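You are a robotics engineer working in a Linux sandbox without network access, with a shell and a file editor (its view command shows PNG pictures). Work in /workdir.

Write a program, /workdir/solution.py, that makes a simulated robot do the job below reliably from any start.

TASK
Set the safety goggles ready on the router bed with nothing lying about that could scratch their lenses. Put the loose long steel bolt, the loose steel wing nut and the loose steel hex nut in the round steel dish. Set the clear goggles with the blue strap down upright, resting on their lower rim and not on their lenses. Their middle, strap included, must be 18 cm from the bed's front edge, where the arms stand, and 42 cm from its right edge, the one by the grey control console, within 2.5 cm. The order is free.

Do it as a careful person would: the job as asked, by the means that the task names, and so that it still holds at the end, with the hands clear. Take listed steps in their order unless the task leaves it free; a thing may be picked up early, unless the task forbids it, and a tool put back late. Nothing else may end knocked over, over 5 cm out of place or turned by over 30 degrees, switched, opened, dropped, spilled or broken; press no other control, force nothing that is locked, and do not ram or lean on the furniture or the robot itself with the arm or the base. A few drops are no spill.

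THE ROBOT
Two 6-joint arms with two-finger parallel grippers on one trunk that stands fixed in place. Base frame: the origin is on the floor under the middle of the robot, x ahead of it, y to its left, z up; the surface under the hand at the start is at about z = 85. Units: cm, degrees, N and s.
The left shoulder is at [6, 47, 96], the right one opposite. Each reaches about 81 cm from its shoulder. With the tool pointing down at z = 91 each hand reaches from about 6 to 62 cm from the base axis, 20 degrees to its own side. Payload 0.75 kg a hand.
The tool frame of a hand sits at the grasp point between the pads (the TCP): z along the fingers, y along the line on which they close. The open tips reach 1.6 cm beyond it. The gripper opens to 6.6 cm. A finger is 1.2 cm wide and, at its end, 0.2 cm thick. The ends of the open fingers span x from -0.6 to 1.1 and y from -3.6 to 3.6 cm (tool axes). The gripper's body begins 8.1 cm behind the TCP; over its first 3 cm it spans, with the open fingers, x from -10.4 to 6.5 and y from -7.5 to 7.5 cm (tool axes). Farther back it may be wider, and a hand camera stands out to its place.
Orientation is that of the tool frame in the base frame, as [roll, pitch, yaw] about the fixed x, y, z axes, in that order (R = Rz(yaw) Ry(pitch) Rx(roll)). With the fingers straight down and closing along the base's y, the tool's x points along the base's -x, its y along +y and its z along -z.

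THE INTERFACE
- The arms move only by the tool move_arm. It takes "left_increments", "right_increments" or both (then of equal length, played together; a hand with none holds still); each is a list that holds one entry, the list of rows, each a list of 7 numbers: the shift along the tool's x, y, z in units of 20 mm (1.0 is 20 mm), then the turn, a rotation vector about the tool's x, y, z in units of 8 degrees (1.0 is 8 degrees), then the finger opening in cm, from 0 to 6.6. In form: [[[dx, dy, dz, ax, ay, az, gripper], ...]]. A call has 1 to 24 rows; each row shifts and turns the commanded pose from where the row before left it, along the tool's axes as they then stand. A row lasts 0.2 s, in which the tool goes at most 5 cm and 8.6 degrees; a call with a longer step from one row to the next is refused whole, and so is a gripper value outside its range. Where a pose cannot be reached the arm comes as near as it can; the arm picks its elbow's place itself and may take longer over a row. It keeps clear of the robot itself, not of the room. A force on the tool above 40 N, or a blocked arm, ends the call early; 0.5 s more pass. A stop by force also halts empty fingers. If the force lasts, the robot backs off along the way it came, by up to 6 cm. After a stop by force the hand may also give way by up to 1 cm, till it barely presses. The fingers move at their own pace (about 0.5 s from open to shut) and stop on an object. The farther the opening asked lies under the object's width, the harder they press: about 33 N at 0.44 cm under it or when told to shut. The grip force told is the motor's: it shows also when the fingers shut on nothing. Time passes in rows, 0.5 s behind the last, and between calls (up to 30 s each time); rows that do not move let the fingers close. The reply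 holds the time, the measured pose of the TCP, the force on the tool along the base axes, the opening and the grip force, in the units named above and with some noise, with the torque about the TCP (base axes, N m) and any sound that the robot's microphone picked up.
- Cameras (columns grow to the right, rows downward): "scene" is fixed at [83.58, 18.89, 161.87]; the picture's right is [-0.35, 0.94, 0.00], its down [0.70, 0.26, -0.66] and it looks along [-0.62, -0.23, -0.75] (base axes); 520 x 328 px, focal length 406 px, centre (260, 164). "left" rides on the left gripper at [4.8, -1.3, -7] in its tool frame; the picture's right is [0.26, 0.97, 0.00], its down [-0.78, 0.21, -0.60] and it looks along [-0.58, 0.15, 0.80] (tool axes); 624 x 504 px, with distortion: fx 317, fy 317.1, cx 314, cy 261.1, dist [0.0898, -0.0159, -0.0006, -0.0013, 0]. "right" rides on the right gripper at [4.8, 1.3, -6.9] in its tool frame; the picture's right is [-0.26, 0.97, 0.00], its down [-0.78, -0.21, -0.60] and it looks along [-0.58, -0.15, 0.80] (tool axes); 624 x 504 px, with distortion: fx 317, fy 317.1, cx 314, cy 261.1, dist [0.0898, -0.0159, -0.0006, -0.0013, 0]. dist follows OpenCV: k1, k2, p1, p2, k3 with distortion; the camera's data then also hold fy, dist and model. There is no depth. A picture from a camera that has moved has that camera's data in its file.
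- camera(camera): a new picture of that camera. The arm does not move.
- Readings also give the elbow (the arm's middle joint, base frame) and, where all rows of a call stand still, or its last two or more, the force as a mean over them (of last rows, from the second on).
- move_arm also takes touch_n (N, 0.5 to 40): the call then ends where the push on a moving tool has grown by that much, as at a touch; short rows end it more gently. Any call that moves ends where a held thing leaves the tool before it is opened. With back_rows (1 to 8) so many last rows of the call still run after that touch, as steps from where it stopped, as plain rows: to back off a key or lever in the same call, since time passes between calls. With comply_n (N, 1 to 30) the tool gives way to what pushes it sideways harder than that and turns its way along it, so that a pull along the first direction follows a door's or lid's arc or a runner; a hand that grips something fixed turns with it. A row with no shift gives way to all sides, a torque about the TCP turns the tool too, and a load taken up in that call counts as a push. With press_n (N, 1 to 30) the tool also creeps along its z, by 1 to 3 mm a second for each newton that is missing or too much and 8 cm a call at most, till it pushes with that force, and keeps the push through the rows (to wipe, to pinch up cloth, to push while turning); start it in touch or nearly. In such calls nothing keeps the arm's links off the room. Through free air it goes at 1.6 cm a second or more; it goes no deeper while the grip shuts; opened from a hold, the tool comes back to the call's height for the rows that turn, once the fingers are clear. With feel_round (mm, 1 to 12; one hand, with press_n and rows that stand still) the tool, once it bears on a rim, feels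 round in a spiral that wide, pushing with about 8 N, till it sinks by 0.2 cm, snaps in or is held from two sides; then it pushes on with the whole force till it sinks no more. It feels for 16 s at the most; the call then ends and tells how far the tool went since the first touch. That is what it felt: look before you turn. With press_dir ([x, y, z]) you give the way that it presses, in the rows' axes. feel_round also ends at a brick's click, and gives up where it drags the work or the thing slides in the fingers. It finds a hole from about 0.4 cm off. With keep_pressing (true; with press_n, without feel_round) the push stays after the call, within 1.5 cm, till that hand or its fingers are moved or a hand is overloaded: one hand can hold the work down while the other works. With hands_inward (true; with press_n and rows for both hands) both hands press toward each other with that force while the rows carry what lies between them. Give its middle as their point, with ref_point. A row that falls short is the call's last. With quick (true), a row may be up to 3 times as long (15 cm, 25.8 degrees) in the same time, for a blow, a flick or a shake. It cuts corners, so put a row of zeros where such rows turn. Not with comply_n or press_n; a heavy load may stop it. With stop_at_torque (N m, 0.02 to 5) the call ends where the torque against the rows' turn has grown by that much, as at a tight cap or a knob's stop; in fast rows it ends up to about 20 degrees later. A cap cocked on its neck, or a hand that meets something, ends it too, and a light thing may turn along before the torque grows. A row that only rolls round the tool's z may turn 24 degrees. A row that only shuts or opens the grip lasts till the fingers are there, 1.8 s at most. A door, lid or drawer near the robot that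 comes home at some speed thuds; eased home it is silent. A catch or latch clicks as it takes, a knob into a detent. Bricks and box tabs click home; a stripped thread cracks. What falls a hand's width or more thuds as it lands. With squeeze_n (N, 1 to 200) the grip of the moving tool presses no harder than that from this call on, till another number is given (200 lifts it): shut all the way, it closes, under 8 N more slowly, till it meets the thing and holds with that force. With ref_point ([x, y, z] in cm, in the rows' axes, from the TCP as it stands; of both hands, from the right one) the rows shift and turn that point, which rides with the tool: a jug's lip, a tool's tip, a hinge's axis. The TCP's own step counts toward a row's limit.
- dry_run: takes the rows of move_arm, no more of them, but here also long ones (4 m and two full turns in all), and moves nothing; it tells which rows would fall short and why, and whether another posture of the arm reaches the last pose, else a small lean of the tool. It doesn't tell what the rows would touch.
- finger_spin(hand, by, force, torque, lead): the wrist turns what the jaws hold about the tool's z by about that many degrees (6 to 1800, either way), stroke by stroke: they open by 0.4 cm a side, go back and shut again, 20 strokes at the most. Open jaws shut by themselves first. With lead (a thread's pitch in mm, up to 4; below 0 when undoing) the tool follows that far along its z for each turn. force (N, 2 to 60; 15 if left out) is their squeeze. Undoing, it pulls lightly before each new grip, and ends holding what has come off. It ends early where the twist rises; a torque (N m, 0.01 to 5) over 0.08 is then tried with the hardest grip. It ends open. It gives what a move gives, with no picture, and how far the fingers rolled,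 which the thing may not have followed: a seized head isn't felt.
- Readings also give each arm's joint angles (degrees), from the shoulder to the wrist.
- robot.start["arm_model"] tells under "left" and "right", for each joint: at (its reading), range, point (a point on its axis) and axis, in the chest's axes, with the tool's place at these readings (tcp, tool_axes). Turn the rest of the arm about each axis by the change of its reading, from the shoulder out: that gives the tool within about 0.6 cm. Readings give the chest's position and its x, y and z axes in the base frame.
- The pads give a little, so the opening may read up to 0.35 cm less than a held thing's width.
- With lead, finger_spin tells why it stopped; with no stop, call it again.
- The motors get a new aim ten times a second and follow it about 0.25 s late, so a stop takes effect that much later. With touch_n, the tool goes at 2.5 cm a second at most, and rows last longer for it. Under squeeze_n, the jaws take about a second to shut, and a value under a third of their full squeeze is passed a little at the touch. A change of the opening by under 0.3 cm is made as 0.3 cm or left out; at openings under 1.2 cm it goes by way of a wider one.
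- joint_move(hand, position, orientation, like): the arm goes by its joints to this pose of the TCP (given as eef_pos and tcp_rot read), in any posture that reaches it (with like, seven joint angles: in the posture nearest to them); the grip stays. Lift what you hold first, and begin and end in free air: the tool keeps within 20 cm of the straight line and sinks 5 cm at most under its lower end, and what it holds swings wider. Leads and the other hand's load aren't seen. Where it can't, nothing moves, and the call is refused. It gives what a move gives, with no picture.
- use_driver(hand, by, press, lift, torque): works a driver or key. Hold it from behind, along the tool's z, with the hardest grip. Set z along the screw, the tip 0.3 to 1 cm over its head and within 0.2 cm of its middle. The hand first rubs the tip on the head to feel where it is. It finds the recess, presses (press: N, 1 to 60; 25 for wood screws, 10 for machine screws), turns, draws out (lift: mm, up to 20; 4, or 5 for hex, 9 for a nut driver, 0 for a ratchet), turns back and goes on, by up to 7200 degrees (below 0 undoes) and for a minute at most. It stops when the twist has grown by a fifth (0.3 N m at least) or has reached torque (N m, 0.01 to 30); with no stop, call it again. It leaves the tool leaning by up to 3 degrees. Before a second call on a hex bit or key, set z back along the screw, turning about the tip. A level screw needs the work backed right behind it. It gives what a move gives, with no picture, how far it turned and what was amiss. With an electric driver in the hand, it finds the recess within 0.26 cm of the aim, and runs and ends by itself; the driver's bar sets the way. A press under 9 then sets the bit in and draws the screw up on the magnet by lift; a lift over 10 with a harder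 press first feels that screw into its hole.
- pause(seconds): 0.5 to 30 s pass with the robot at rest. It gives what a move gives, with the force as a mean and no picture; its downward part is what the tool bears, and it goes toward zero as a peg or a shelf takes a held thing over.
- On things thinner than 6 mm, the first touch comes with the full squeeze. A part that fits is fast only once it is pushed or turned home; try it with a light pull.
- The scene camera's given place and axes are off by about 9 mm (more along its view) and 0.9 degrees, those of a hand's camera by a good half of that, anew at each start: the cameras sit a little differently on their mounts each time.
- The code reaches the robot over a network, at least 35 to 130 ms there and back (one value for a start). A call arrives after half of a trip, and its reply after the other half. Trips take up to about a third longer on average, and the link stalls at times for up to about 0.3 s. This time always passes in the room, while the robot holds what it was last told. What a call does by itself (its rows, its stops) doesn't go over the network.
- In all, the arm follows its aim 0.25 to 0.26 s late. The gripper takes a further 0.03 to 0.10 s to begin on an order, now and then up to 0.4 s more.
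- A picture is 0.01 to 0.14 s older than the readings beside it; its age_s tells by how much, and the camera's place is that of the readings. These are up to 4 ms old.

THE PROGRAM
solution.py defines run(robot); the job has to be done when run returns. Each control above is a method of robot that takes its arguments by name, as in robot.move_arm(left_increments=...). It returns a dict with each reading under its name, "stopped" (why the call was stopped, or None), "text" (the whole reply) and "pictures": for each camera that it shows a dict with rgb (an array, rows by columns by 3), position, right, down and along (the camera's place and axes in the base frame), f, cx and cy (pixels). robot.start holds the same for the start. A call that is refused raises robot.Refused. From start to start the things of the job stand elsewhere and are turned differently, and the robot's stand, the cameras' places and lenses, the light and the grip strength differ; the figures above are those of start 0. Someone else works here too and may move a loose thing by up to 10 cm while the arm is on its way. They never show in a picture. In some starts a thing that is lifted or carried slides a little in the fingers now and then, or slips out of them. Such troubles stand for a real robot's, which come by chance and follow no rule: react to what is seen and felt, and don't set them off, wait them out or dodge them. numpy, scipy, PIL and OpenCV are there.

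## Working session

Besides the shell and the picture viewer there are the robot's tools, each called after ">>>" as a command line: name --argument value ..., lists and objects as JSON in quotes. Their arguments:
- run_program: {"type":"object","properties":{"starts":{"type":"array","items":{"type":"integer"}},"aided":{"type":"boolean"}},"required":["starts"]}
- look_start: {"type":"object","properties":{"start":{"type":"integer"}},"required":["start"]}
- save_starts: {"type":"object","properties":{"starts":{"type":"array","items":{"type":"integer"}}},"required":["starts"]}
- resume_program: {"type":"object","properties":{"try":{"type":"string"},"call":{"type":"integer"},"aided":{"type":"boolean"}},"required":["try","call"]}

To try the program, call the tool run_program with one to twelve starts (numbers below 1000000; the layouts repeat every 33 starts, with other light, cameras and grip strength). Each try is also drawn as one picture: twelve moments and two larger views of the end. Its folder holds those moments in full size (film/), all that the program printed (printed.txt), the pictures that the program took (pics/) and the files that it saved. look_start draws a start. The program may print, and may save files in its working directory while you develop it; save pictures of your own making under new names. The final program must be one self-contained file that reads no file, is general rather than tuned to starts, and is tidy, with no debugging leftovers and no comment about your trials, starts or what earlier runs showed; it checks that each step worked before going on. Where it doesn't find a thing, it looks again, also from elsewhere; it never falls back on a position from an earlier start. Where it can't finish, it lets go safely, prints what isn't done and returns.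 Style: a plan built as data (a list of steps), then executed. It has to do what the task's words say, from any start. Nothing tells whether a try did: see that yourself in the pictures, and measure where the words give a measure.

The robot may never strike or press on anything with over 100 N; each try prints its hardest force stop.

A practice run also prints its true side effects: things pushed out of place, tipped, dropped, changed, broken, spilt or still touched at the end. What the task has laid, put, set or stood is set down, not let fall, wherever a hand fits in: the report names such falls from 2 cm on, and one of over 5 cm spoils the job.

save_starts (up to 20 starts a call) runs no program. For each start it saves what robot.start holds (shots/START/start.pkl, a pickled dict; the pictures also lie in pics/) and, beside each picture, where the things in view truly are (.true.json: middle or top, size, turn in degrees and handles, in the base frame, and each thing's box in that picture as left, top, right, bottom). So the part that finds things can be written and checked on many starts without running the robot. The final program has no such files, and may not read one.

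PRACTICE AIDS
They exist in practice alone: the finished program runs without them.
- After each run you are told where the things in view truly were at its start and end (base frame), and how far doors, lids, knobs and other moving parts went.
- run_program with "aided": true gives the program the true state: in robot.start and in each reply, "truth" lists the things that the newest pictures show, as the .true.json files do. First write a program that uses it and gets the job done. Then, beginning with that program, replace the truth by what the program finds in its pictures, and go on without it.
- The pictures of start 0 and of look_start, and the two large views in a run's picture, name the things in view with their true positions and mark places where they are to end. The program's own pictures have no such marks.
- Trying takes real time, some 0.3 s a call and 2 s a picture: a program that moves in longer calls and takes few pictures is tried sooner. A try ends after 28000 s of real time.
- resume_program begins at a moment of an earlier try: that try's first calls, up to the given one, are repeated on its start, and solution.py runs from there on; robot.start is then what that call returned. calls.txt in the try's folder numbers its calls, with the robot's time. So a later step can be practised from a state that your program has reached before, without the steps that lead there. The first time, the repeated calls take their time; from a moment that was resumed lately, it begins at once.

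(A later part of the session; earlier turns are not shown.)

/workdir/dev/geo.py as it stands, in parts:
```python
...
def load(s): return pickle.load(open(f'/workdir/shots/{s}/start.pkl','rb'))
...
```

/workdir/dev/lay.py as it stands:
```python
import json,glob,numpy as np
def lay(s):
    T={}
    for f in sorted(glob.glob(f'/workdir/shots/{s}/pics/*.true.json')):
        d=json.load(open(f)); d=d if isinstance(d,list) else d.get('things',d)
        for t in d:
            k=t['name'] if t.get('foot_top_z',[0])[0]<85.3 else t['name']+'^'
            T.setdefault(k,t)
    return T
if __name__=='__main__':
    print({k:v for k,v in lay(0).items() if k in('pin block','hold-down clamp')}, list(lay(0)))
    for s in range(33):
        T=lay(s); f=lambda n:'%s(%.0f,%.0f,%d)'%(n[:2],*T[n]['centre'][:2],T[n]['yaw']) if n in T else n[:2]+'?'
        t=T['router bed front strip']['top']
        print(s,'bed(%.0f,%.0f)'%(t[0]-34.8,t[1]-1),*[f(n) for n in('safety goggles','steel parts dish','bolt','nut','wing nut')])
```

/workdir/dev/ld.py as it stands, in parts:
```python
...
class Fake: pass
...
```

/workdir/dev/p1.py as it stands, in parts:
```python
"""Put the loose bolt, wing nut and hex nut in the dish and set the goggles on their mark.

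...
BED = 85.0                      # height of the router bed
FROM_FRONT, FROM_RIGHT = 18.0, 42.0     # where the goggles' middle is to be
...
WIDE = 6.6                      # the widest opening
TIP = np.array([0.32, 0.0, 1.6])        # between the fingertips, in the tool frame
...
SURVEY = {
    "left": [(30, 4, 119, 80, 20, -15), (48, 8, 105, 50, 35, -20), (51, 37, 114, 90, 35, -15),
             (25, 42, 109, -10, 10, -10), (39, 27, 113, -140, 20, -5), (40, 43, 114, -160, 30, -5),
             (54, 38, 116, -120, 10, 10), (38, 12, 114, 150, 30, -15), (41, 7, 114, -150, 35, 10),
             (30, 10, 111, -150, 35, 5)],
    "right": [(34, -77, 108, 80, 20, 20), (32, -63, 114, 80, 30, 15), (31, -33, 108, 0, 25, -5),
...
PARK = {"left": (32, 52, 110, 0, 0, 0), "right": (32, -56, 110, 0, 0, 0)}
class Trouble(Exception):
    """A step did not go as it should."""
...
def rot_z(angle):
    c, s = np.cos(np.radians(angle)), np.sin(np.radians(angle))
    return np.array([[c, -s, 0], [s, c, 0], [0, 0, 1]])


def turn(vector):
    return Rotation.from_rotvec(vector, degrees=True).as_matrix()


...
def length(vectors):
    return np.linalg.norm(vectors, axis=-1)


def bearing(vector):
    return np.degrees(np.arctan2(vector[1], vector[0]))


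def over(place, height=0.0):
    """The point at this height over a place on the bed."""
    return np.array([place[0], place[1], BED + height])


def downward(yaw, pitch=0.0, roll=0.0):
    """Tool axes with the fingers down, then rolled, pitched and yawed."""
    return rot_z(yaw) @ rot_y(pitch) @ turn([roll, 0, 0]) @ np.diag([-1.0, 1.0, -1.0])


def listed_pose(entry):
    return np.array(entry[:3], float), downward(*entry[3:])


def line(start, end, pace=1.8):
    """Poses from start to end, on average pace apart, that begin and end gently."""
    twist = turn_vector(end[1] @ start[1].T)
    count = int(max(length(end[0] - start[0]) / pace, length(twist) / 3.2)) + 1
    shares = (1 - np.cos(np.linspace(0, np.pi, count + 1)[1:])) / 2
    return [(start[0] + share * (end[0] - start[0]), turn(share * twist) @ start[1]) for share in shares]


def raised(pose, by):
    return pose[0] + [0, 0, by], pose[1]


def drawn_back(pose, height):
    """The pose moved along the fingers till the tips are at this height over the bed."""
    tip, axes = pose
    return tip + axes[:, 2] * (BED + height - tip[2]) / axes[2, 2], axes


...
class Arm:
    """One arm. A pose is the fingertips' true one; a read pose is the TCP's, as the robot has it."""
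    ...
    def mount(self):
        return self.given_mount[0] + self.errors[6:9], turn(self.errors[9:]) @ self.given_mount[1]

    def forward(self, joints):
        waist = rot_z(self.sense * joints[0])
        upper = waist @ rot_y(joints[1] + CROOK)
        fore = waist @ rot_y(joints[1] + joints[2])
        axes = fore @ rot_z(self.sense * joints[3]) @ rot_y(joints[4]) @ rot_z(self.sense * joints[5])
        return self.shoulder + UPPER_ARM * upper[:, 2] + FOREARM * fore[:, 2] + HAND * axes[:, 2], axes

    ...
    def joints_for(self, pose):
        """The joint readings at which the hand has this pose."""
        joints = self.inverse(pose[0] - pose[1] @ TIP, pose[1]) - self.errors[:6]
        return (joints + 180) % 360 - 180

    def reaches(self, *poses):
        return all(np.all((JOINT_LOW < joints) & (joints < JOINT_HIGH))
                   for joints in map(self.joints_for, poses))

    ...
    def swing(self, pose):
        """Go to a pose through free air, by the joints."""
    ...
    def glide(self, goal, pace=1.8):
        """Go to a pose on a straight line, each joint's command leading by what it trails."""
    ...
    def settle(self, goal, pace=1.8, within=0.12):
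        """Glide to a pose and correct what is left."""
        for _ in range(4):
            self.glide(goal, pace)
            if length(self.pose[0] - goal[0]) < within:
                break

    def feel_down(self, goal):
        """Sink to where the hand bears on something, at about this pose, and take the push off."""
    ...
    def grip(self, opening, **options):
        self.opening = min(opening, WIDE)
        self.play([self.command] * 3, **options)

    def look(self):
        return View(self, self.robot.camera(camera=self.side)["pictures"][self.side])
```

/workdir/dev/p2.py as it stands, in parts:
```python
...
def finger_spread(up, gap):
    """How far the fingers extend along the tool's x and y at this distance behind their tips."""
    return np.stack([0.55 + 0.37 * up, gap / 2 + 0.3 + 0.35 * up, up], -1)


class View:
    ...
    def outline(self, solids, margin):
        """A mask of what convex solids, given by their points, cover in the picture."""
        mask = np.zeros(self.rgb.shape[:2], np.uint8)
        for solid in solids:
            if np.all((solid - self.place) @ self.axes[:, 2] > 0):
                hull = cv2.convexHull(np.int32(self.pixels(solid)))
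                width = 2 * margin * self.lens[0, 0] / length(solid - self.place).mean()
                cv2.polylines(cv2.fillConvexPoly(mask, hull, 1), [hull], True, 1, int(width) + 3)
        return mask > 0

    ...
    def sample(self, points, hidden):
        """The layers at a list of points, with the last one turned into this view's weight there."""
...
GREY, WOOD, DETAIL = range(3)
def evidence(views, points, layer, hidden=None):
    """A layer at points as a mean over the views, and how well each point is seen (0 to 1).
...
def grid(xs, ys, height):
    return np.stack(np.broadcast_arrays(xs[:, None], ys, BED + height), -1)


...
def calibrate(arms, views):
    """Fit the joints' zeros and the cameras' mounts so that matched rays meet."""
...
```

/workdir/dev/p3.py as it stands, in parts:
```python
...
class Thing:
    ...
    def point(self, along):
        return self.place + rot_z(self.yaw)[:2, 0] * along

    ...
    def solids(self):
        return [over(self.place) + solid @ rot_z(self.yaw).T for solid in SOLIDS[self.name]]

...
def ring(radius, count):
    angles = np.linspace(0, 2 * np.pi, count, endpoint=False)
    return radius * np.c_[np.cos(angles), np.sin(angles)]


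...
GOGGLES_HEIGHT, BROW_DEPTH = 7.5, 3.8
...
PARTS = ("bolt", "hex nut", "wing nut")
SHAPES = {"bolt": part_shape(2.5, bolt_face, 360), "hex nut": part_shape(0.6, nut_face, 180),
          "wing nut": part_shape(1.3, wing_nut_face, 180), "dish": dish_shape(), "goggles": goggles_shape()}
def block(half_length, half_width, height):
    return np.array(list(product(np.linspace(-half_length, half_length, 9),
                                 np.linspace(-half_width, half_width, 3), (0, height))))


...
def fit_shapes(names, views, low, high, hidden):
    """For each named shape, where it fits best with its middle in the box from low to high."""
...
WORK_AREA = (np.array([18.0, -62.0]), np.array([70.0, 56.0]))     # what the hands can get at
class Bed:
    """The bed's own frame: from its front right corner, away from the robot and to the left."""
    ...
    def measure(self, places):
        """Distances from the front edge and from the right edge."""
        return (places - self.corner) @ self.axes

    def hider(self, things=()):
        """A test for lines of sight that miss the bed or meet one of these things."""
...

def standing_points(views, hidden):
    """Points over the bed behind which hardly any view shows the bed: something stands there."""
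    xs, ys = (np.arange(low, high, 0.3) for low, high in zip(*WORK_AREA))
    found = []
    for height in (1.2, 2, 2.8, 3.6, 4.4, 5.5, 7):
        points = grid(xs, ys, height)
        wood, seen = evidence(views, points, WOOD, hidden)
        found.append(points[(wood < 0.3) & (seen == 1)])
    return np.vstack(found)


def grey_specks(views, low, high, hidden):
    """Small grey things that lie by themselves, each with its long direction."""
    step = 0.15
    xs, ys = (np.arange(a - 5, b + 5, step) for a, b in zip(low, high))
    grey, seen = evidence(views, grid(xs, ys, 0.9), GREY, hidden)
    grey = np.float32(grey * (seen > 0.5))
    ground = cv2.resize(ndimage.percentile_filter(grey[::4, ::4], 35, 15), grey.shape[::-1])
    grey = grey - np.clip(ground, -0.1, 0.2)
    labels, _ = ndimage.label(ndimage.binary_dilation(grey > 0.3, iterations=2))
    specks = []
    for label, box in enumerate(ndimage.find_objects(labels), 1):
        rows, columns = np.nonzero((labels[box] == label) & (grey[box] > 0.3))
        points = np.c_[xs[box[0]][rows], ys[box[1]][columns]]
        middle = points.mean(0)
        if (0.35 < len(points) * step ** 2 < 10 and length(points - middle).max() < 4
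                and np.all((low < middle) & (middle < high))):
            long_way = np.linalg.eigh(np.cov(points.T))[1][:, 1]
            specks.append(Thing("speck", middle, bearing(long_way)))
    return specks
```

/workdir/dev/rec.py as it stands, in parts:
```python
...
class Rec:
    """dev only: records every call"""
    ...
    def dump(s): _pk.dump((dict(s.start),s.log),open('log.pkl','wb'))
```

View /workdir/dev/m.png

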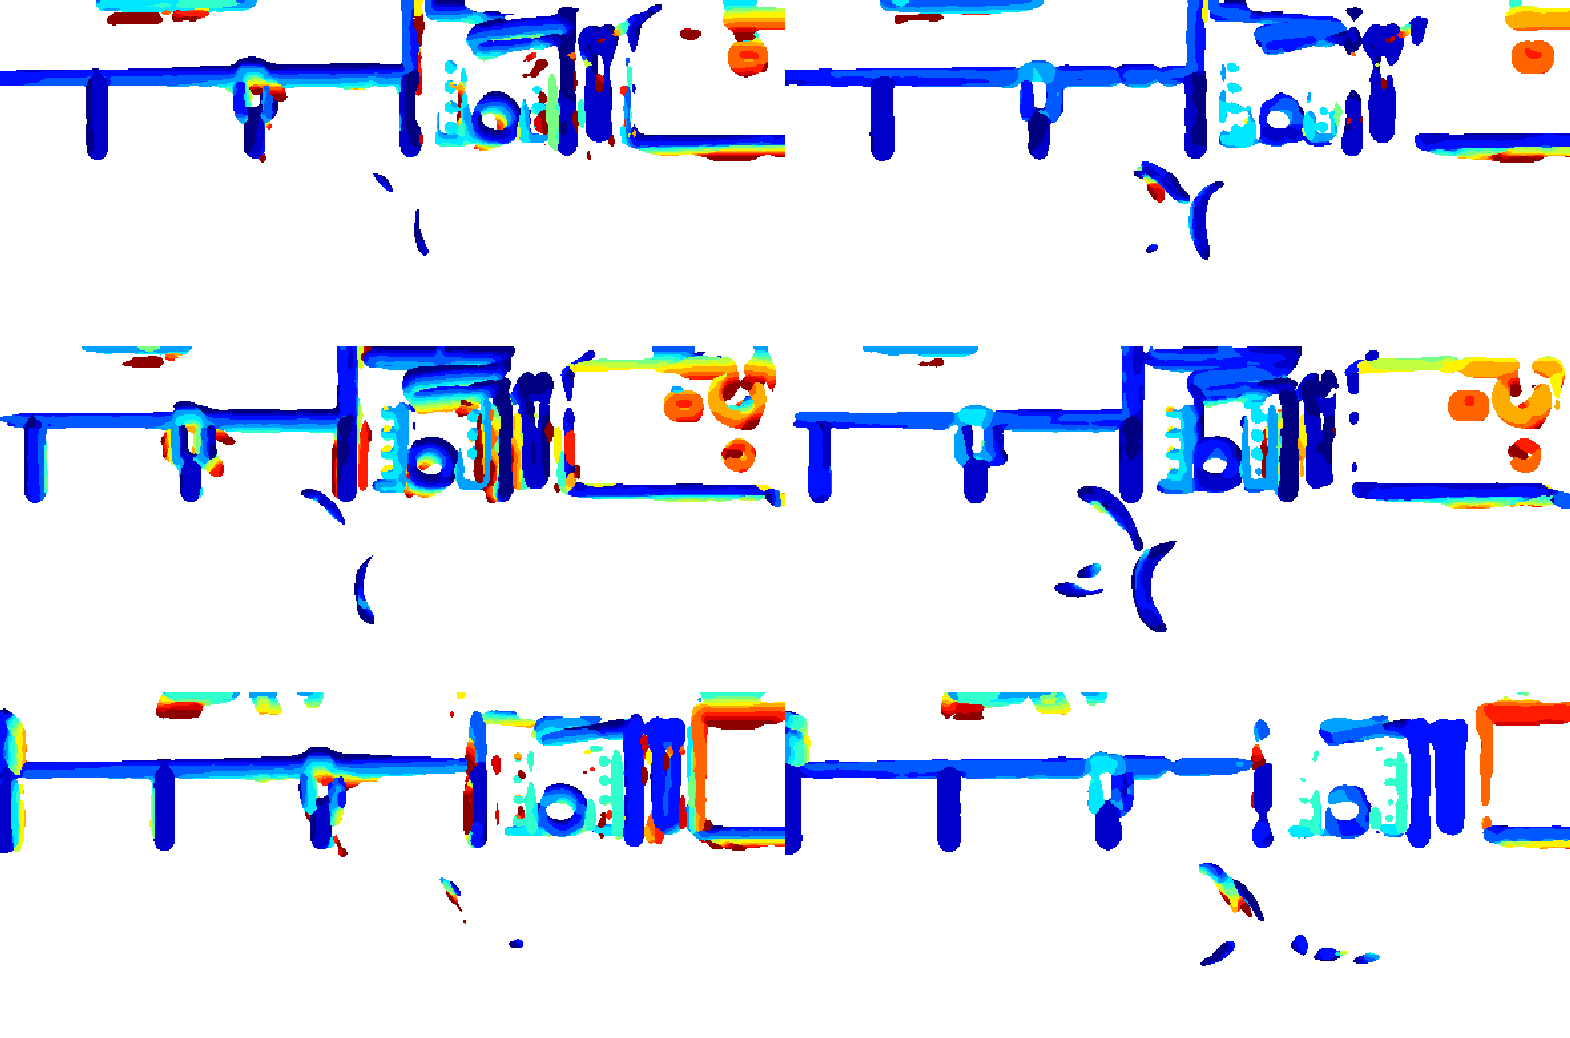

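```bash
cd /workdir/dev && python3 - <<'E'
s=open('p2.py').read()
s=s.replace("if np.all((solid - self.place) @ self.axes[:, 2] > 0):","if np.any((solid - self.place) @ self.axes[:, 2] > 0):")
open('p2.py','w').write(s)
s=open('p3.py').read()
a=s.index('def standing_points');b=s.index('def grey_specks')
s=s[:a]+'''def fixture_points(views, hidden):
    """Points on what stands on the bed: grey bodies, and edges on which the views agree well above it."""
    xs, ys = (np.arange(low, high, 0.2) for low, high in zip(*WORK_AREA))

    def edge_agreement(height):
        points = grid(xs, ys, height).reshape(-1, 3)
        samples = np.array([view.sample(points, hidden).reshape(len(xs), len(ys), 4) for view in views])
        weights = np.sqrt(ndimage.minimum_filter(samples[..., 3], (1, 5, 5)))
        slopes = np.array(np.gradient(samples[..., WOOD], axis=(1, 2)))
        pairs = weights * (weights.sum(0) - weights)
        shared = ((weights * slopes).sum(1) ** 2 - ((weights * slopes) ** 2).sum(1)).sum(0)
        whole = (pairs * ((slopes ** 2).sum(0) + 0.002)).sum(0) + 0.001
        return cv2.GaussianBlur(shared, (0, 0), 2) / cv2.GaussianBlur(whole, (0, 0), 2)

    flat = np.max([edge_agreement(height) for height in (-0.5, 0, 0.5, 1)], axis=0)
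    high = np.max([edge_agreement(height) for height in (1.5, 2, 2.5)], axis=0)
    grey, seen = evidence(views, grid(xs, ys, 1.5), GREY, hidden)
    bodies = ndimage.binary_opening(grey * seen > 0.7, iterations=3)
    return np.vstack([grid(xs, ys, 2.3)[::2, ::2][(high > np.maximum(flat, 0.3))[::2, ::2]],
                      grid(xs, ys, 3.5)[::2, ::2][bodies[::2, ::2]]])


'''+s[b:]
open('p3.py','w').write(s)
s=open('e9.py').read().replace('standing_points','fixture_points');open('e9.py','w').write(s)
E
cat > p4.py <<'E'
# ---------------------------------------------------------------------------------- planning

@dataclass
class Hold:
    """How a thing is taken."""
    along: float        # where along its length
    height: float       # of the fingertips over the bed
    across: float       # the line on which the fingers close, as a turn from its length
    period: float       # the turn after which that line suits again
    leeway: float       # how far that line may well be off
    opening: float
    widths: tuple       # least and most opening at which it is held
    squeeze: float


HOLDS = {"bolt": Hold(-0.5, 0, 90, 180, 12, 3.2, (0.5, 2.2), 30),
         "hex nut": Hold(0, 0, 30, 60, 10, 3.4, (0.4, 2.2), 30),
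         "wing nut": Hold(0, 0, 90, 180, 22, 3.2, (0.2, 2.4), 30),
         "goggles": Hold(5.8, 5.6, 0, 180, 5, WIDE, (2.0, 5.2), 15)}
SWING_HEIGHT = GOGGLES_HEIGHT + 6       # from here up the fingertips may swing freely
HOVER = 5.0                             # this far over its goal a hand takes its last look
# The gripper's rail, camera and drive: from x, to x, half width, distance behind the fingertips.
HAND_BLOCKS = [(-2.9, 2.8, 7.5, 9.6), (2.8, 6.2, 2.3, 8.3), (-10.8, -2.9, 2.5, 10.2)]
HAND_CORNERS = np.array([(x, y, -behind) for low, high, half, behind in HAND_BLOCKS
                         for x in (low, high) for y in (-half, half)])


def wrapped(angle, period):
    return (angle + period / 2) % period - period / 2


def shortfall(value, wanted):
    return max(wanted - value, 0) ** 2


def hovering(pose, by=HOVER):
    return drawn_back(pose, pose[0][2] - BED + by)


def clearance(pose, gap, points):
    """How far the hand stays from these points; negative where it would meet one."""
    x, y, z = ((points - pose[0]) @ pose[1]).T
    spread = finger_spread(np.clip(-z, 0, 8), gap)
    outside = [(abs(x) - spread[:, 0], abs(y) - spread[:, 1], z)]
    outside += [(np.maximum(low - x, x - high), abs(y) - half, z + behind)
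                for low, high, half, behind in HAND_BLOCKS]
    return np.max(outside, axis=1).min(initial=10)


def cheapest(choices, further_cost):
    """Of (cost, choice) pairs, the choice that costs least with its further cost; None if none will do."""
    best, least = None, np.inf
    for cost, choice in sorted(choices, key=lambda pair: pair[0]):
        if cost >= least:
            break
        cost += further_cost(*choice)
        if cost < least:
            best, least = choice, cost
    return best


def carried(arm, pose, spot, twist=0.0):
    """The pose with its tips at a spot, turned along with the arm and by twist about the vertical."""
    swung = bearing(spot - arm.shoulder) - bearing(pose[0] - arm.shoulder)
    return spot, rot_z(swung + twist) @ pose[1]


def plan_grasp(arms, thing, obstacles, delivers):
    """The best arm and pose to take a thing with. delivers(arm, pose) tells if it gets to its goal so."""
    hold = HOLDS[thing.name]
    tip = over(thing.point(hold.along), hold.height)
    obstacles = obstacles[length(obstacles - tip) < 18]
    leans = [(0, 0)] + list(product((7, 14, 21), range(0, 360, 45))) + list(product(range(4, 46, 4), [0]))
    choices = []
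    for arm, (lean, way) in product(arms, leans):
        leaning = turn(rot_z(bearing(tip - arm.shoulder) + way)[:, 1] * -lean)
        for spin in range(0, 360, 10):
            axes = leaning @ downward(thing.yaw + hold.across + spin)
            off = wrapped(bearing(axes[:, 1]) - thing.yaw - hold.across, hold.period) / hold.leeway
            if abs(off) < 2.6:
                uneven = np.degrees(np.arcsin(axes[2, 1]))
                choices.append((off ** 2 + (uneven / 9) ** 2 + (lean / 20) ** 2, (arm, (tip, axes))))

    def further_cost(arm, pose):
        body_height = hold.height + (HAND_CORNERS @ pose[1][2]).min()
        if body_height < 1.5 or not arm.reaches(raised(pose, -0.5), raised(pose, 1.5), hovering(pose),
                                                drawn_back(pose, SWING_HEIGHT)):
            return np.inf
        room = min(clearance(pose, hold.opening, obstacles), clearance(hovering(pose), WIDE, obstacles))
        return (3 * shortfall(room, 1) + 0.4 * shortfall(body_height, 5.5) + 8 * (not delivers(arm, pose))
                + (arm.joints_for(pose)[5] / 200) ** 2 + shortfall(arm.joints_for(pose)[2], 45) / 400)

    grasp = cheapest(choices, further_cost)
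    if grasp is None:
        raise Trouble(f"the {thing.name} is out of reach")
    return grasp


def moved_along(thing, grasp, pose):
    """Where a thing gets to when the hand that took it at one pose goes to another."""
    spin = pose[1] @ grasp[1].T
    return replace(thing, place=pose[0][:2] + spin[:2, :2] @ (thing.place - grasp[0][:2]),
                   yaw=thing.yaw + bearing(spin[:, 0]))


def plan_set_down(arm, grasp, thing, spots, obstacles):
    """The best pose at one of these spots to set a held part down at, or None."""
    nearest, start = KDTree(obstacles), arm.pose

    def further_cost(*pose):
        if not arm.reaches(raised(pose, -0.5), raised(pose, 1.5), *line(start, hovering(pose), 5)):
            return np.inf
        room = nearest.query(moved_along(thing, grasp, pose).solids[0])[0].min()
        return 10 * shortfall(room, 1.2) + 5 * shortfall(clearance(pose, arm.gap + 1, obstacles), 1)

    return cheapest([(cost + (twist / 90) ** 2, carried(arm, grasp, spot, twist))
                     for (cost, spot), twist in product(spots, range(-90, 91, 15))], further_cost)


def plan_views(arms, place, distance, first_side):
    """Arms and poses that show a place from three sides, above the fingers in the picture."""
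    usable = []
    for arm, yaw, pitch in product(arms, range(0, 360, 20), range(-30, 41, 10)):
        axes = downward(yaw, pitch)
        sight = axes @ arm.mount[1] @ [0, -0.31, 0.95]
        pose = over(place, 1) - distance * sight + axes @ (TIP - arm.mount[0]), axes
        if pose[0][2] > BED + SWING_HEIGHT and pose[0][0] > 22 and arm.reaches(pose):
            awkward = 0.004 * length(pose[0] - arm.shoulder) + 0.0004 * abs(arm.joints_for(pose)[3::2]).sum()
            usable.append((awkward, sight, (arm, pose)))
    views = []
    for side in first_side + np.array([0, 120, 240])[:len(usable)]:
        wanted = rot_z(side) @ [0.31, 0, -0.95]
        best = np.argmin([awkward + length(sight - wanted) for awkward, sight, _ in usable])
        views.append(usable.pop(best)[2])
    return sorted(views, key=lambda view: view[0].side)


E
cat > p5.py <<'E'
# ----------------------------------------------------------------------------------- the job

DISH_FLOOR = 0.2        # height of the dish's floor
STRAY = 12.0            # how far from its last place a thing is sought first


class Job:
    def __init__(self, robot):
        self.arms = [Arm(robot, side) for side in ("right", "left")]
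        self.mishaps = (Trouble, robot.Refused)
        self.bed = self.fixtures = None
        self.things = {}        # where each thing was last seen or set down
        self.doubted = set(SHAPES)      # things that have to be found before they are used
        self.origin = None      # the arm and pose by which the thing now in hand was taken

    # Looking

    def park(self, but=None):
        for arm in self.arms:
            pose = listed_pose(PARK[arm.side])
            if arm is not but and length(arm.pose[0] - pose[0]) > 5:
                arm.swing(pose)

    def photograph(self, stations):
        views = []
        for arm, pose in stations:
            self.park(but=arm)
            try:
                arm.swing(pose)
            except self.mishaps as mishap:
                print(f"one viewpoint was not reached: {mishap}")
            views.append(arm.look())
        return views

    def survey(self):
        return self.photograph((arm, listed_pose(entry)) for arm in self.arms for entry in SURVEY[arm.side])

    def others(self, name):
        return [thing for thing in self.things.values() if thing.name not in self.doubted | {name}]

    def obstacles(self, name):
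        return np.vstack([self.fixtures] + [solid for thing in self.others(name) for solid in thing.solids])

    def in_dish(self, name):
        return name in self.things and length(self.things[name].place - self.things["dish"].place) < 6

    def accept(self, thing):
        """Note where a thing is; what lay in the dish has gone along with it."""
        if thing.name == "dish":
            for name in list(filter(self.in_dish, PARTS)):
                self.things[name].place = self.things[name].place + thing.place - self.things["dish"].place
        self.things[thing.name] = thing
        self.doubted.discard(thing.name)

    def recognise(self, names, views, low, high):
        """Note those of the named things that the views show in the box from low to high."""
        for name in {"dish", "goggles"} & set(names):
            thing = fit_shapes([name], views, low, high, self.bed.hider())[name]
            if thing.recognised:
                self.accept(thing)
        if set(PARTS) & set(names):
            hidden = self.bed.hider(thing for thing in self.things.values() if thing.name not in PARTS)
            fits = [fit_shapes(PARTS, views, speck.place - 1.2, speck.place + 1.2, hidden)
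                    for speck in grey_specks(views, low, high, hidden)]
            parts = [max(fit.values(), key=lambda thing: thing.score) for fit in fits]
            for thing in sorted(parts, key=lambda thing: thing.score):
                if thing.name in names and thing.recognised:
                    self.accept(thing)
        print("seen", [(n, self.things[n].place.round(1).tolist(), round(self.things[n].score, 2).item()) for n in names if n not in self.doubted])  # DBG

    def locate(self, name):
        """A thing's place; if in doubt, it is sought near its last one, then farther, then everywhere."""
        for distance, first_side in ((26, 0), (35, 60)):
            if name in self.doubted and name in self.things:
                place = self.things[name].place
                views = self.photograph(plan_views(self.arms, place, distance, first_side))
                self.recognise([name], views, place - STRAY, place + STRAY)
        if name in self.doubted:
            self.recognise(set(self.doubted), self.survey(), *WORK_AREA)
        if name in self.doubted:
            raise Trouble(f"the {name} could not be found")
        return self.things[name]

    def glance(self, arm, name, within):
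        """What a hand sees, from where it is, of a thing near its last place."""
        place = self.things[name].place
        others = [thing for thing in self.others(name) if name in PARTS or thing.name not in PARTS]
        thing = fit_shapes([name], [arm.look()], place - within, place + within, self.bed.hider(others))[name]
        print("glance", name, (thing.place - place).round(2), round(wrapped(thing.yaw - self.things[name].yaw, 360)), round(thing.score, 2))  # DBG
        return thing

    # Handling

    def pick(self, name, delivers):
        """Close a hand on a thing, after a last look that it is still there."""
        thing, hold = self.locate(name), HOLDS[name]
        arm, grasp = plan_grasp(self.arms, thing, self.obstacles(name), delivers)
        print("grasp", name, arm.side, "lean %.0f off %.0f uneven %.0f room %.1f" % (np.degrees(np.arccos(-grasp[1][2, 2])), wrapped(bearing(grasp[1][:, 1]) - thing.yaw - hold.across, hold.period), np.degrees(grasp[1][2, 1]), clearance(grasp, hold.opening, self.obstacles(name))))  # DBG
        self.park(but=arm)
        arm.swing(drawn_back(grasp, SWING_HEIGHT))
        arm.glide(hovering(grasp))
        seen = self.glance(arm, name, 1.5)
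        self.doubted.add(name)
        if (not seen.recognised or length(seen.place - thing.place) > 0.7
                or abs(wrapped(seen.yaw - thing.yaw, hold.period)) > 15):
            raise Trouble(f"the {name} is not where it was")
        shift = (seen.place - thing.place) / 2
        thing.place, grasp = thing.place + shift, (grasp[0] + [*shift, 0], grasp[1])
        arm.grip(hold.opening)
        if hold.height:
            arm.settle(grasp, 0.6)
        else:
            arm.feel_down(grasp)
        self.origin = arm, arm.pose
        arm.grip(0, squeeze_n=hold.squeeze)
        print("gap", arm.gap)  # DBG
        self.check_hold(arm, name)
        return arm, arm.pose

    def check_hold(self, arm, name):
        least, most = HOLDS[name].widths
        if not least < arm.gap < most:
            raise Trouble(f"the {name} is not in the fingers")

    def carry(self, arm, name, *poses):
        for pose in poses:
            start = arm.pose
            try:
                arm.settle(pose, 1.2, 0.3)
            finally:
                self.things[name] = moved_along(self.things[name], start, arm.pose)
            self.check_hold(arm, name)

    def lift_for(self, name, start, end, least):
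        """How high a held thing has to be lifted to get from one pose of the hand to another."""
        obstacles = self.obstacles(name)
        swept = [np.vstack(moved_along(self.things[name], start, pose).solids)[:, :2]
                 for pose in line(start, end, 0.4)]
        in_way = ((KDTree(np.vstack(swept)).query(obstacles[:, :2])[0] < 0.6)
                  & (KDTree(swept[0]).query(obstacles[:, :2])[0] > 1.2))
        return max(least, obstacles[in_way, 2].max(initial=BED) - BED + 0.8)

    def let_go(self, arm):
        """Open the fingers a little, draw them out, then open them wide."""
        arm.grip(arm.gap + 1 if arm.gap < 2.5 else WIDE)
        self.origin = None
        if arm.height < SWING_HEIGHT:
            arm.glide(drawn_back(arm.pose, SWING_HEIGHT), 1.0)
        arm.grip(WIDE)

    def recover(self):
        """Put what is in hand back where it was taken, and get the hands up and open."""
        if self.origin and self.origin[0].gap > 0.15:
            arm, pose = self.origin
            try:
                if length(arm.pose[0] - pose[0]) > 0.5:
                    height = max(arm.height, HOVER)
                    arm.glide(drawn_back(arm.pose, height))
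                    arm.glide(drawn_back(pose, height))
                    arm.feel_down(pose)
            except self.mishaps as mishap:
                print(f"while putting back: {mishap}")
        for arm in self.arms:
            if arm.height < SWING_HEIGHT - 1.5 or arm.opening < WIDE:
                self.let_go(arm)

    # Steps

    def get_bearings(self):
        views = self.survey()
        calibrate(self.arms, views)
        self.bed = Bed(views)
        self.recognise(SHAPES, views, *WORK_AREA)
        self.fixtures = fixture_points(views, self.bed.hider(self.things.values()))

    def dish_spots(self):
        """Spots on the dish's floor with their costs; the middle is kept for last."""
        offsets = np.vstack([ring(3, 12), ring(1.8, 8), [0, 0]])
        return [(0.2 * (3 - length(offset)), over(self.things["dish"].place + offset, DISH_FLOOR))
                for offset in offsets]

    def stow(self, name):
        def delivers(arm, grasp):
            pose = carried(arm, grasp, over(self.things["dish"].place))
            return arm.reaches(pose, hovering(pose))

        self.locate("dish")
        arm, grasp = self.pick(name, delivers)
        part = self.things[name]
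        self.carry(arm, name, hovering(grasp))
        for _ in range(3):
            spots = [(cost, spot + [0, 0, grasp[0][2] - BED]) for cost, spot in self.dish_spots()]
            goal = plan_set_down(arm, grasp, part, spots, self.obstacles(name))
            if goal is None:
                raise Trouble("the dish is out of reach")
            lift = self.lift_for(name, arm.pose, goal, HOVER)
            height = grasp[0][2] - BED + lift
            self.carry(arm, name, drawn_back(arm.pose, height), drawn_back(goal, height))
            dish = self.glance(arm, "dish", STRAY)
            if not dish.recognised:
                break
            if length(dish.place - self.things["dish"].place) < 0.7:
                arm.feel_down(goal)
                print("gap", arm.gap)  # DBG
                self.things[name] = moved_along(part, grasp, arm.pose)
                self.let_go(arm)
                arm.look()
                self.doubted.discard(name)
                return
            self.accept(dish)
        self.doubted.add("dish")
        raise Trouble("the dish is not where it was")

    def set_goggles(self):
        mark, before = self.bed.place(FROM_FRONT, FROM_RIGHT), self.bed.place(FROM_FRONT - 2, FROM_RIGHT)

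        def at(place, grasp):
            return grasp[0] + [*(place - goggles.place), 0], grasp[1]

        def delivers(arm, grasp):
            return arm.reaches(*line(grasp, at(mark, grasp), 5), raised(at(mark, grasp), HOVER))

        goggles = self.locate("goggles")
        arm, grasp = self.pick("goggles", delivers)
        lift = self.lift_for("goggles", grasp, at(before, grasp), 1.5)
        print("lift", lift)  # DBG
        self.carry(arm, "goggles", *(raised(at(place, grasp), lift) for place in (goggles.place, before, mark)))
        arm.look()  # DBG
        arm.feel_down(at(mark, grasp))
        self.let_go(arm)
        print(self.bed.measure(self.locate("goggles").place))

    def inspect(self):
        self.recognise(SHAPES, self.survey(), *WORK_AREA)
        self.park()


PLAN = [("survey the bed", Job.get_bearings, ()),
        ("put the wing nut in the dish", Job.stow, ("wing nut",)),
        ("put the bolt in the dish", Job.stow, ("bolt",)),
        ("put the hex nut in the dish", Job.stow, ("hex nut",)),
        ("set the goggles on their mark", Job.set_goggles, ()),
        ("check the bed", Job.inspect, ())]


def run(robot):
    job = Job(robot)
    for title, action, arguments in PLAN:
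        for _ in range(3):
            try:
                action(job, *arguments)
                break
            except job.mishaps as mishap:
                print(f"{title}: {mishap}")
                job.recover()
E
cat > dbg.py <<'E'


_run = run
def run(robot):
    robot = Rec(robot)
    try: _run(robot)
    finally: robot.dump()
E
cat > mk.sh <<'E'
cd /workdir/dev; cat p1.py p2.py p3.py p4.py p5.py rec.py dbg.py > ../solution.py; python3 -m py_compile ../solution.py
E
cat > e12.py <<'E'
from ld import *
from lay import lay
import time
NM={'bolt':'bolt','hex nut':'nut','wing nut':'wing nut','dish':'steel parts dish','goggles':'safety goggles'}
rb=Fake();rb.start=pickle.load(open('/workdir/shots/0/start.pkl','rb'));rb.Refused=KeyError
for s in range(33):
    T=lay(s);j=Job(rb);j.doubted=set();sh=np.array(T['router bed front strip']['top'][:2])-[34.8,1]
    j.things={n:Thing(n,np.array(T[m]['centre'][:2]),T[m]['yaw']-90*(n=='goggles')) for n,m in NM.items()}
    j.fixtures=np.vstack([block(6.5,2.5,2.3)+over(sh+[55.5,-12.5]),block(3.3,1.5,3.5)+over(sh+[56.1,17.1])])
    out=[];t=time.time()
    for n in('wing nut','bolt','hex nut','goggles'):
        th=j.things[n];h=HOLDS[n]
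        def dl(a,g):
            p=carried(a,g,over(j.things['dish'].place)) if n!='goggles' else (g[0]+[*(sh+[40.3,-30]-th.place),0],g[1])
            return a.reaches(p,hovering(p))
        a,g=plan_grasp(j.arms,th,j.obstacles(n),dl)
        o='%s %s L%.0f o%.0f u%.0f r%.1f'%(n[:2],a.side[0],np.degrees(np.arccos(-g[1][2,2])),wrapped(bearing(g[1][:,1])-th.yaw-h.across,h.period),np.degrees(g[1][2,1]),clearance(g,h.opening,j.obstacles(n)))+'!'*(not dl(a,g))
        if n!='goggles':
            p,R=a.forward(a.joints_for(hovering(g)));a.reply={a.side+'_eef_pos':p,a.side+'_tcp_rot':Rotation.from_matrix(R).as_euler('xyz',degrees=True),a.side+'_finger_gap':1.3}
            e=plan_set_down(a,g,th,j.dish_spots(),j.obstacles(n))
            if e is None: o+=' NONE'
            else:
                j.things[n]=moved_along(th,g,e);o+=' >%.1f,%.1f'%(clearance(e,2.3,j.obstacles(n)),KDTree(j.obstacles(n)).query(j.things[n].solids[0])[0].min())
        out.append(o)
    print(s,' | '.join(out),'%.0fs'%(time.time()-t))
E
python3 e12.py
```

```text
0 wi l L24 o11 u-6 r4.0 >0.8,1.2 | bo l L0 o0 u0 r5.4 >1.3,1.2 | he l L0 o-0 u0 r5.2 >0.6,1.2 | go r L0 o0 u0 r10.0 1s
1 wi l L4 o0 u1 r0.8 >0.9,1.3 | bo l L0 o0 u0 r6.0 >1.0,1.5 | he l L0 o0 u0 r2.3 >0.7,0.9 | go r L0 o0 u0 r10.0 1s
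2 wi l L21 o-12 u-9 r2.8 >0.9,1.2 | bo l L0 o-0 u0 r7.8 >1.7,1.7 | he l L0 o0 u0 r2.2 >0.2,0.9 | go r L0 o0 u0 r10.0 1s
3 wi l L24 o22 u-21 r3.0 >1.0,1.4 | bo l L0 o0 u0 r2.9 >1.2,1.2 | he l L0 o0 u0 r5.4 >0.7,1.2 | go r L7 o0 u0 r6.2 1s
4 wi l L21 o-0 u1 r1.8 >1.5,1.9 | bo l L0 o0 u0 r3.2 >0.8,0.7 | he l L0 o0 u0 r6.7 >0.9,1.4 | go r L0 o0 u0 r10.0 1s
5 wi l L7 o40 u-2 r0.5 >0.9,1.4 | bo l L0 o0 u0 r5.0 >1.3,1.2 | he l L0 o0 u0 r1.7 >0.8,1.3 | go r L0 o0 u0 r10.0 0s
6 wi l L4 o-0 u-0 r1.4 >0.9,1.3 | bo l L0 o0 u0 r4.2 >1.0,1.5 | he l L0 o-0 u0 r6.1 >0.5,1.1 | go r L0 o0 u0 r10.0 1s
7 wi l L7 o-0 u-3 r3.5 >0.9,1.4 | bo l L0 o-0 u0 r5.5 >1.4,1.2 | he l L0 o0 u0 r5.4 >0.6,0.6 | go r L0 o-0 u0 r2.9 1s
8 wi l L0 o0 u0 r0.7 >1.0,1.5 | bo l L0 o0 u0 r5.8 >1.4,1.3 | he l L0 o-0 u0 r4.5 >0.5,1.0 | go r L0 o0 u0 r10.0 1s
9 wi l L20 o-11 u18 r2.5 >1.0,1.5 | bo l L0 o0 u0 r3.1 >1.3,1.4 | he l L0 o0 u0 r3.3 >0.5,1.3 | go r L0 o0 u0 r10.0 1s
10 wi r L21 o-12 u-9 r2.8 >0.9,1.4 | bo l L0 o-0 u0 r2.2 >1.5,1.4 | he l L0 o0 u0 r5.4 >0.3,0.9 | go r L0 o0 u0 r10.0 1s
11 wi l L4 o0 u1 r0.8 >0.9,1.4 | bo l L0 o0 u0 r4.9 >1.4,1.5 | he l L0 o0 u0 r5.4 >0.5,1.1 | go r L0 o0 u0 r10.0 1s
12 wi l L14 o-1 u-4 r1.7 >0.8,1.1 | bo l L0 o0 u0 r8.7 >1.2,1.2 | he l L0 o0 u0 r5.4 >0.8,1.2 | go r L0 o0 u0 r10.0 0s
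13 wi l L12 o-10 u-4 r2.6 >0.8,1.5 | bo l L0 o0 u0 r4.1 >1.4,1.2 | he l L0 o0 u0 r10.0 >0.5,1.0 | go r L0 o0 u0 r10.0 1s
14 wi l L21 o22 u-12 r1.2 >1.0,1.3 | bo l L0 o0 u0 r6.0 >1.2,1.6 | he l L0 o0 u0 r5.4 >0.6,1.4 | go r L0 o0 u0 r5.2 1s
15 wi r L21 o11 u7 r1.0 >0.9,1.3 | bo l L4 o-0 u-1 r6.6 >1.2,1.4 | he l L4 o0 u2 r1.2 >0.3,0.6 | go r L0 o0 u0 r10.0 1s
16 wi r L14 o0 u4 r2.3 >0.8,1.2 | bo l L0 o0 u0 r9.9 >1.2,1.1 | he l L7 o-0 u-2 r1.4 >0.9,1.4 | go r L0 o0 u0 r10.0 0s
17 wi l L12 o-31 u-10 r0.8 >0.8,1.4 | bo l L0 o0 u0 r6.0 >1.4,1.6 | he l L0 o0 u0 r1.3 >0.7,1.3 | go r L0 o0 u0 r10.0 1s
18 wi l L7 o0 u-7 r5.8 >0.9,1.3 | bo l L0 o0 u0 r6.0 >1.7,1.5 | he l L0 o-0 u0 r4.8 >0.2,0.5 | go r L0 o0 u0 r10.0 1s
19 wi l L12 o0 u5 r2.8 >0.9,1.5 | bo l L0 o0 u0 r3.1 >1.1,1.3 | he l L0 o-0 u0 r6.0 >0.9,1.4 | go r L0 o0 u0 r10.0 0s
20 wi r L21 o11 u5 r1.6 >0.8,1.3 | bo l L0 o0 u0 r3.4 >1.4,1.4 | he l L0 o-0 u0 r4.0 >0.2,0.6 | go r L0 o0 u0 r3.7 1s
21 wi l L14 o0 u4 r5.6 >0.9,1.4 | bo l L0 o0 u0 r4.1 >0.9,1.4 | he l L0 o0 u0 r1.8 >0.8,1.2 | go r L0 o0 u0 r10.0 0s
22 wi l L8 o0 u5 r1.6 >1.0,1.4 | bo l L0 o0 u0 r4.5 >1.2,1.3 | he l L0 o0 u0 r5.4 >-0.1,0.3 | go r L0 o0 u0 r10.0 1s
23 wi l L14 o0 u0 r2.0 >2.0,1.8 | bo l L0 o0 u0 r5.4 >0.6,0.7 | he l L0 o0 u0 r0.9 >0.7,1.2 | go r L0 o0 u0 r10.0 1s
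24 wi l L14 o-11 u-7 r1.8 >0.9,1.3 | bo l L4 o0 u1 r6.6 >1.5,1.4 | he l L4 o0 u1 r9.5 >0.7,1.1 | go r L0 o0 u0 r3.3 1s
25 wi l L8 o0 u0 r1.5 >0.9,1.4 | bo l L0 o0 u0 r4.2 >1.1,1.3 | he l L0 o0 u0 r9.2 >0.7,1.3 | go r L0 o0 u0 r10.0 1s
26 wi l L28 o-10 u-1 r0.9 >0.7,2.1 | bo l L4 o0 u4 r6.1 >0.5,1.2 | he l L4 o-0 u-1 r5.3 >-0.2,0.3 | go r L0 o-0 u0 r1.4 1s
27 wi l L14 o0 u3 r1.3 >0.8,1.2 | bo l L0 o0 u0 r5.4 >1.1,1.5 | he l L0 o-0 u0 r4.1 >0.8,1.2 | go r L0 o0 u0 r10.0 0s
28 wi l L21 o19 u3 r0.4 >1.5,1.8 | bo l L0 o0 u0 r3.8 >0.9,0.8 | he l L0 o0 u0 r7.7 >0.4,1.0 | go r L0 o0 u0 r10.0 1s
29 wi l L0 o10 u0 r0.9 >1.0,1.2 | bo l L0 o-0 u0 r1.1 >1.3,1.3 | he l L0 o0 u0 r6.7 >-0.0,0.3 | go r L0 o0 u0 r10.0 1s
30 wi r L21 o18 u-10 r-0.0 >1.3,1.8 | bo l L0 o0 u0 r5.5 >0.9,0.7 | he l L0 o-0 u0 r1.5 >1.0,1.3 | go r L0 o0 u0 r10.0 1s
31 wi l L12 o-0 u-0 r2.7 >0.8,1.2 | bo l L0 o-0 u0 r3.4 >1.1,1.4 | he l L0 o0 u0 r4.3 >0.9,1.4 | go r L0 o0 u0 r10.0 0s
32 wi l L16 o11 u13 r2.8 >0.9,1.4 | bo l L0 o0 u0 r5.4 >1.2,1.4 | he l L0 o-0 u0 r4.5 >0.5,1.3 | go r L0 o0 u0 r10.0 1s
```

```bash
cd /workdir && sh dev/mk.sh
```

```text
(no output)
```

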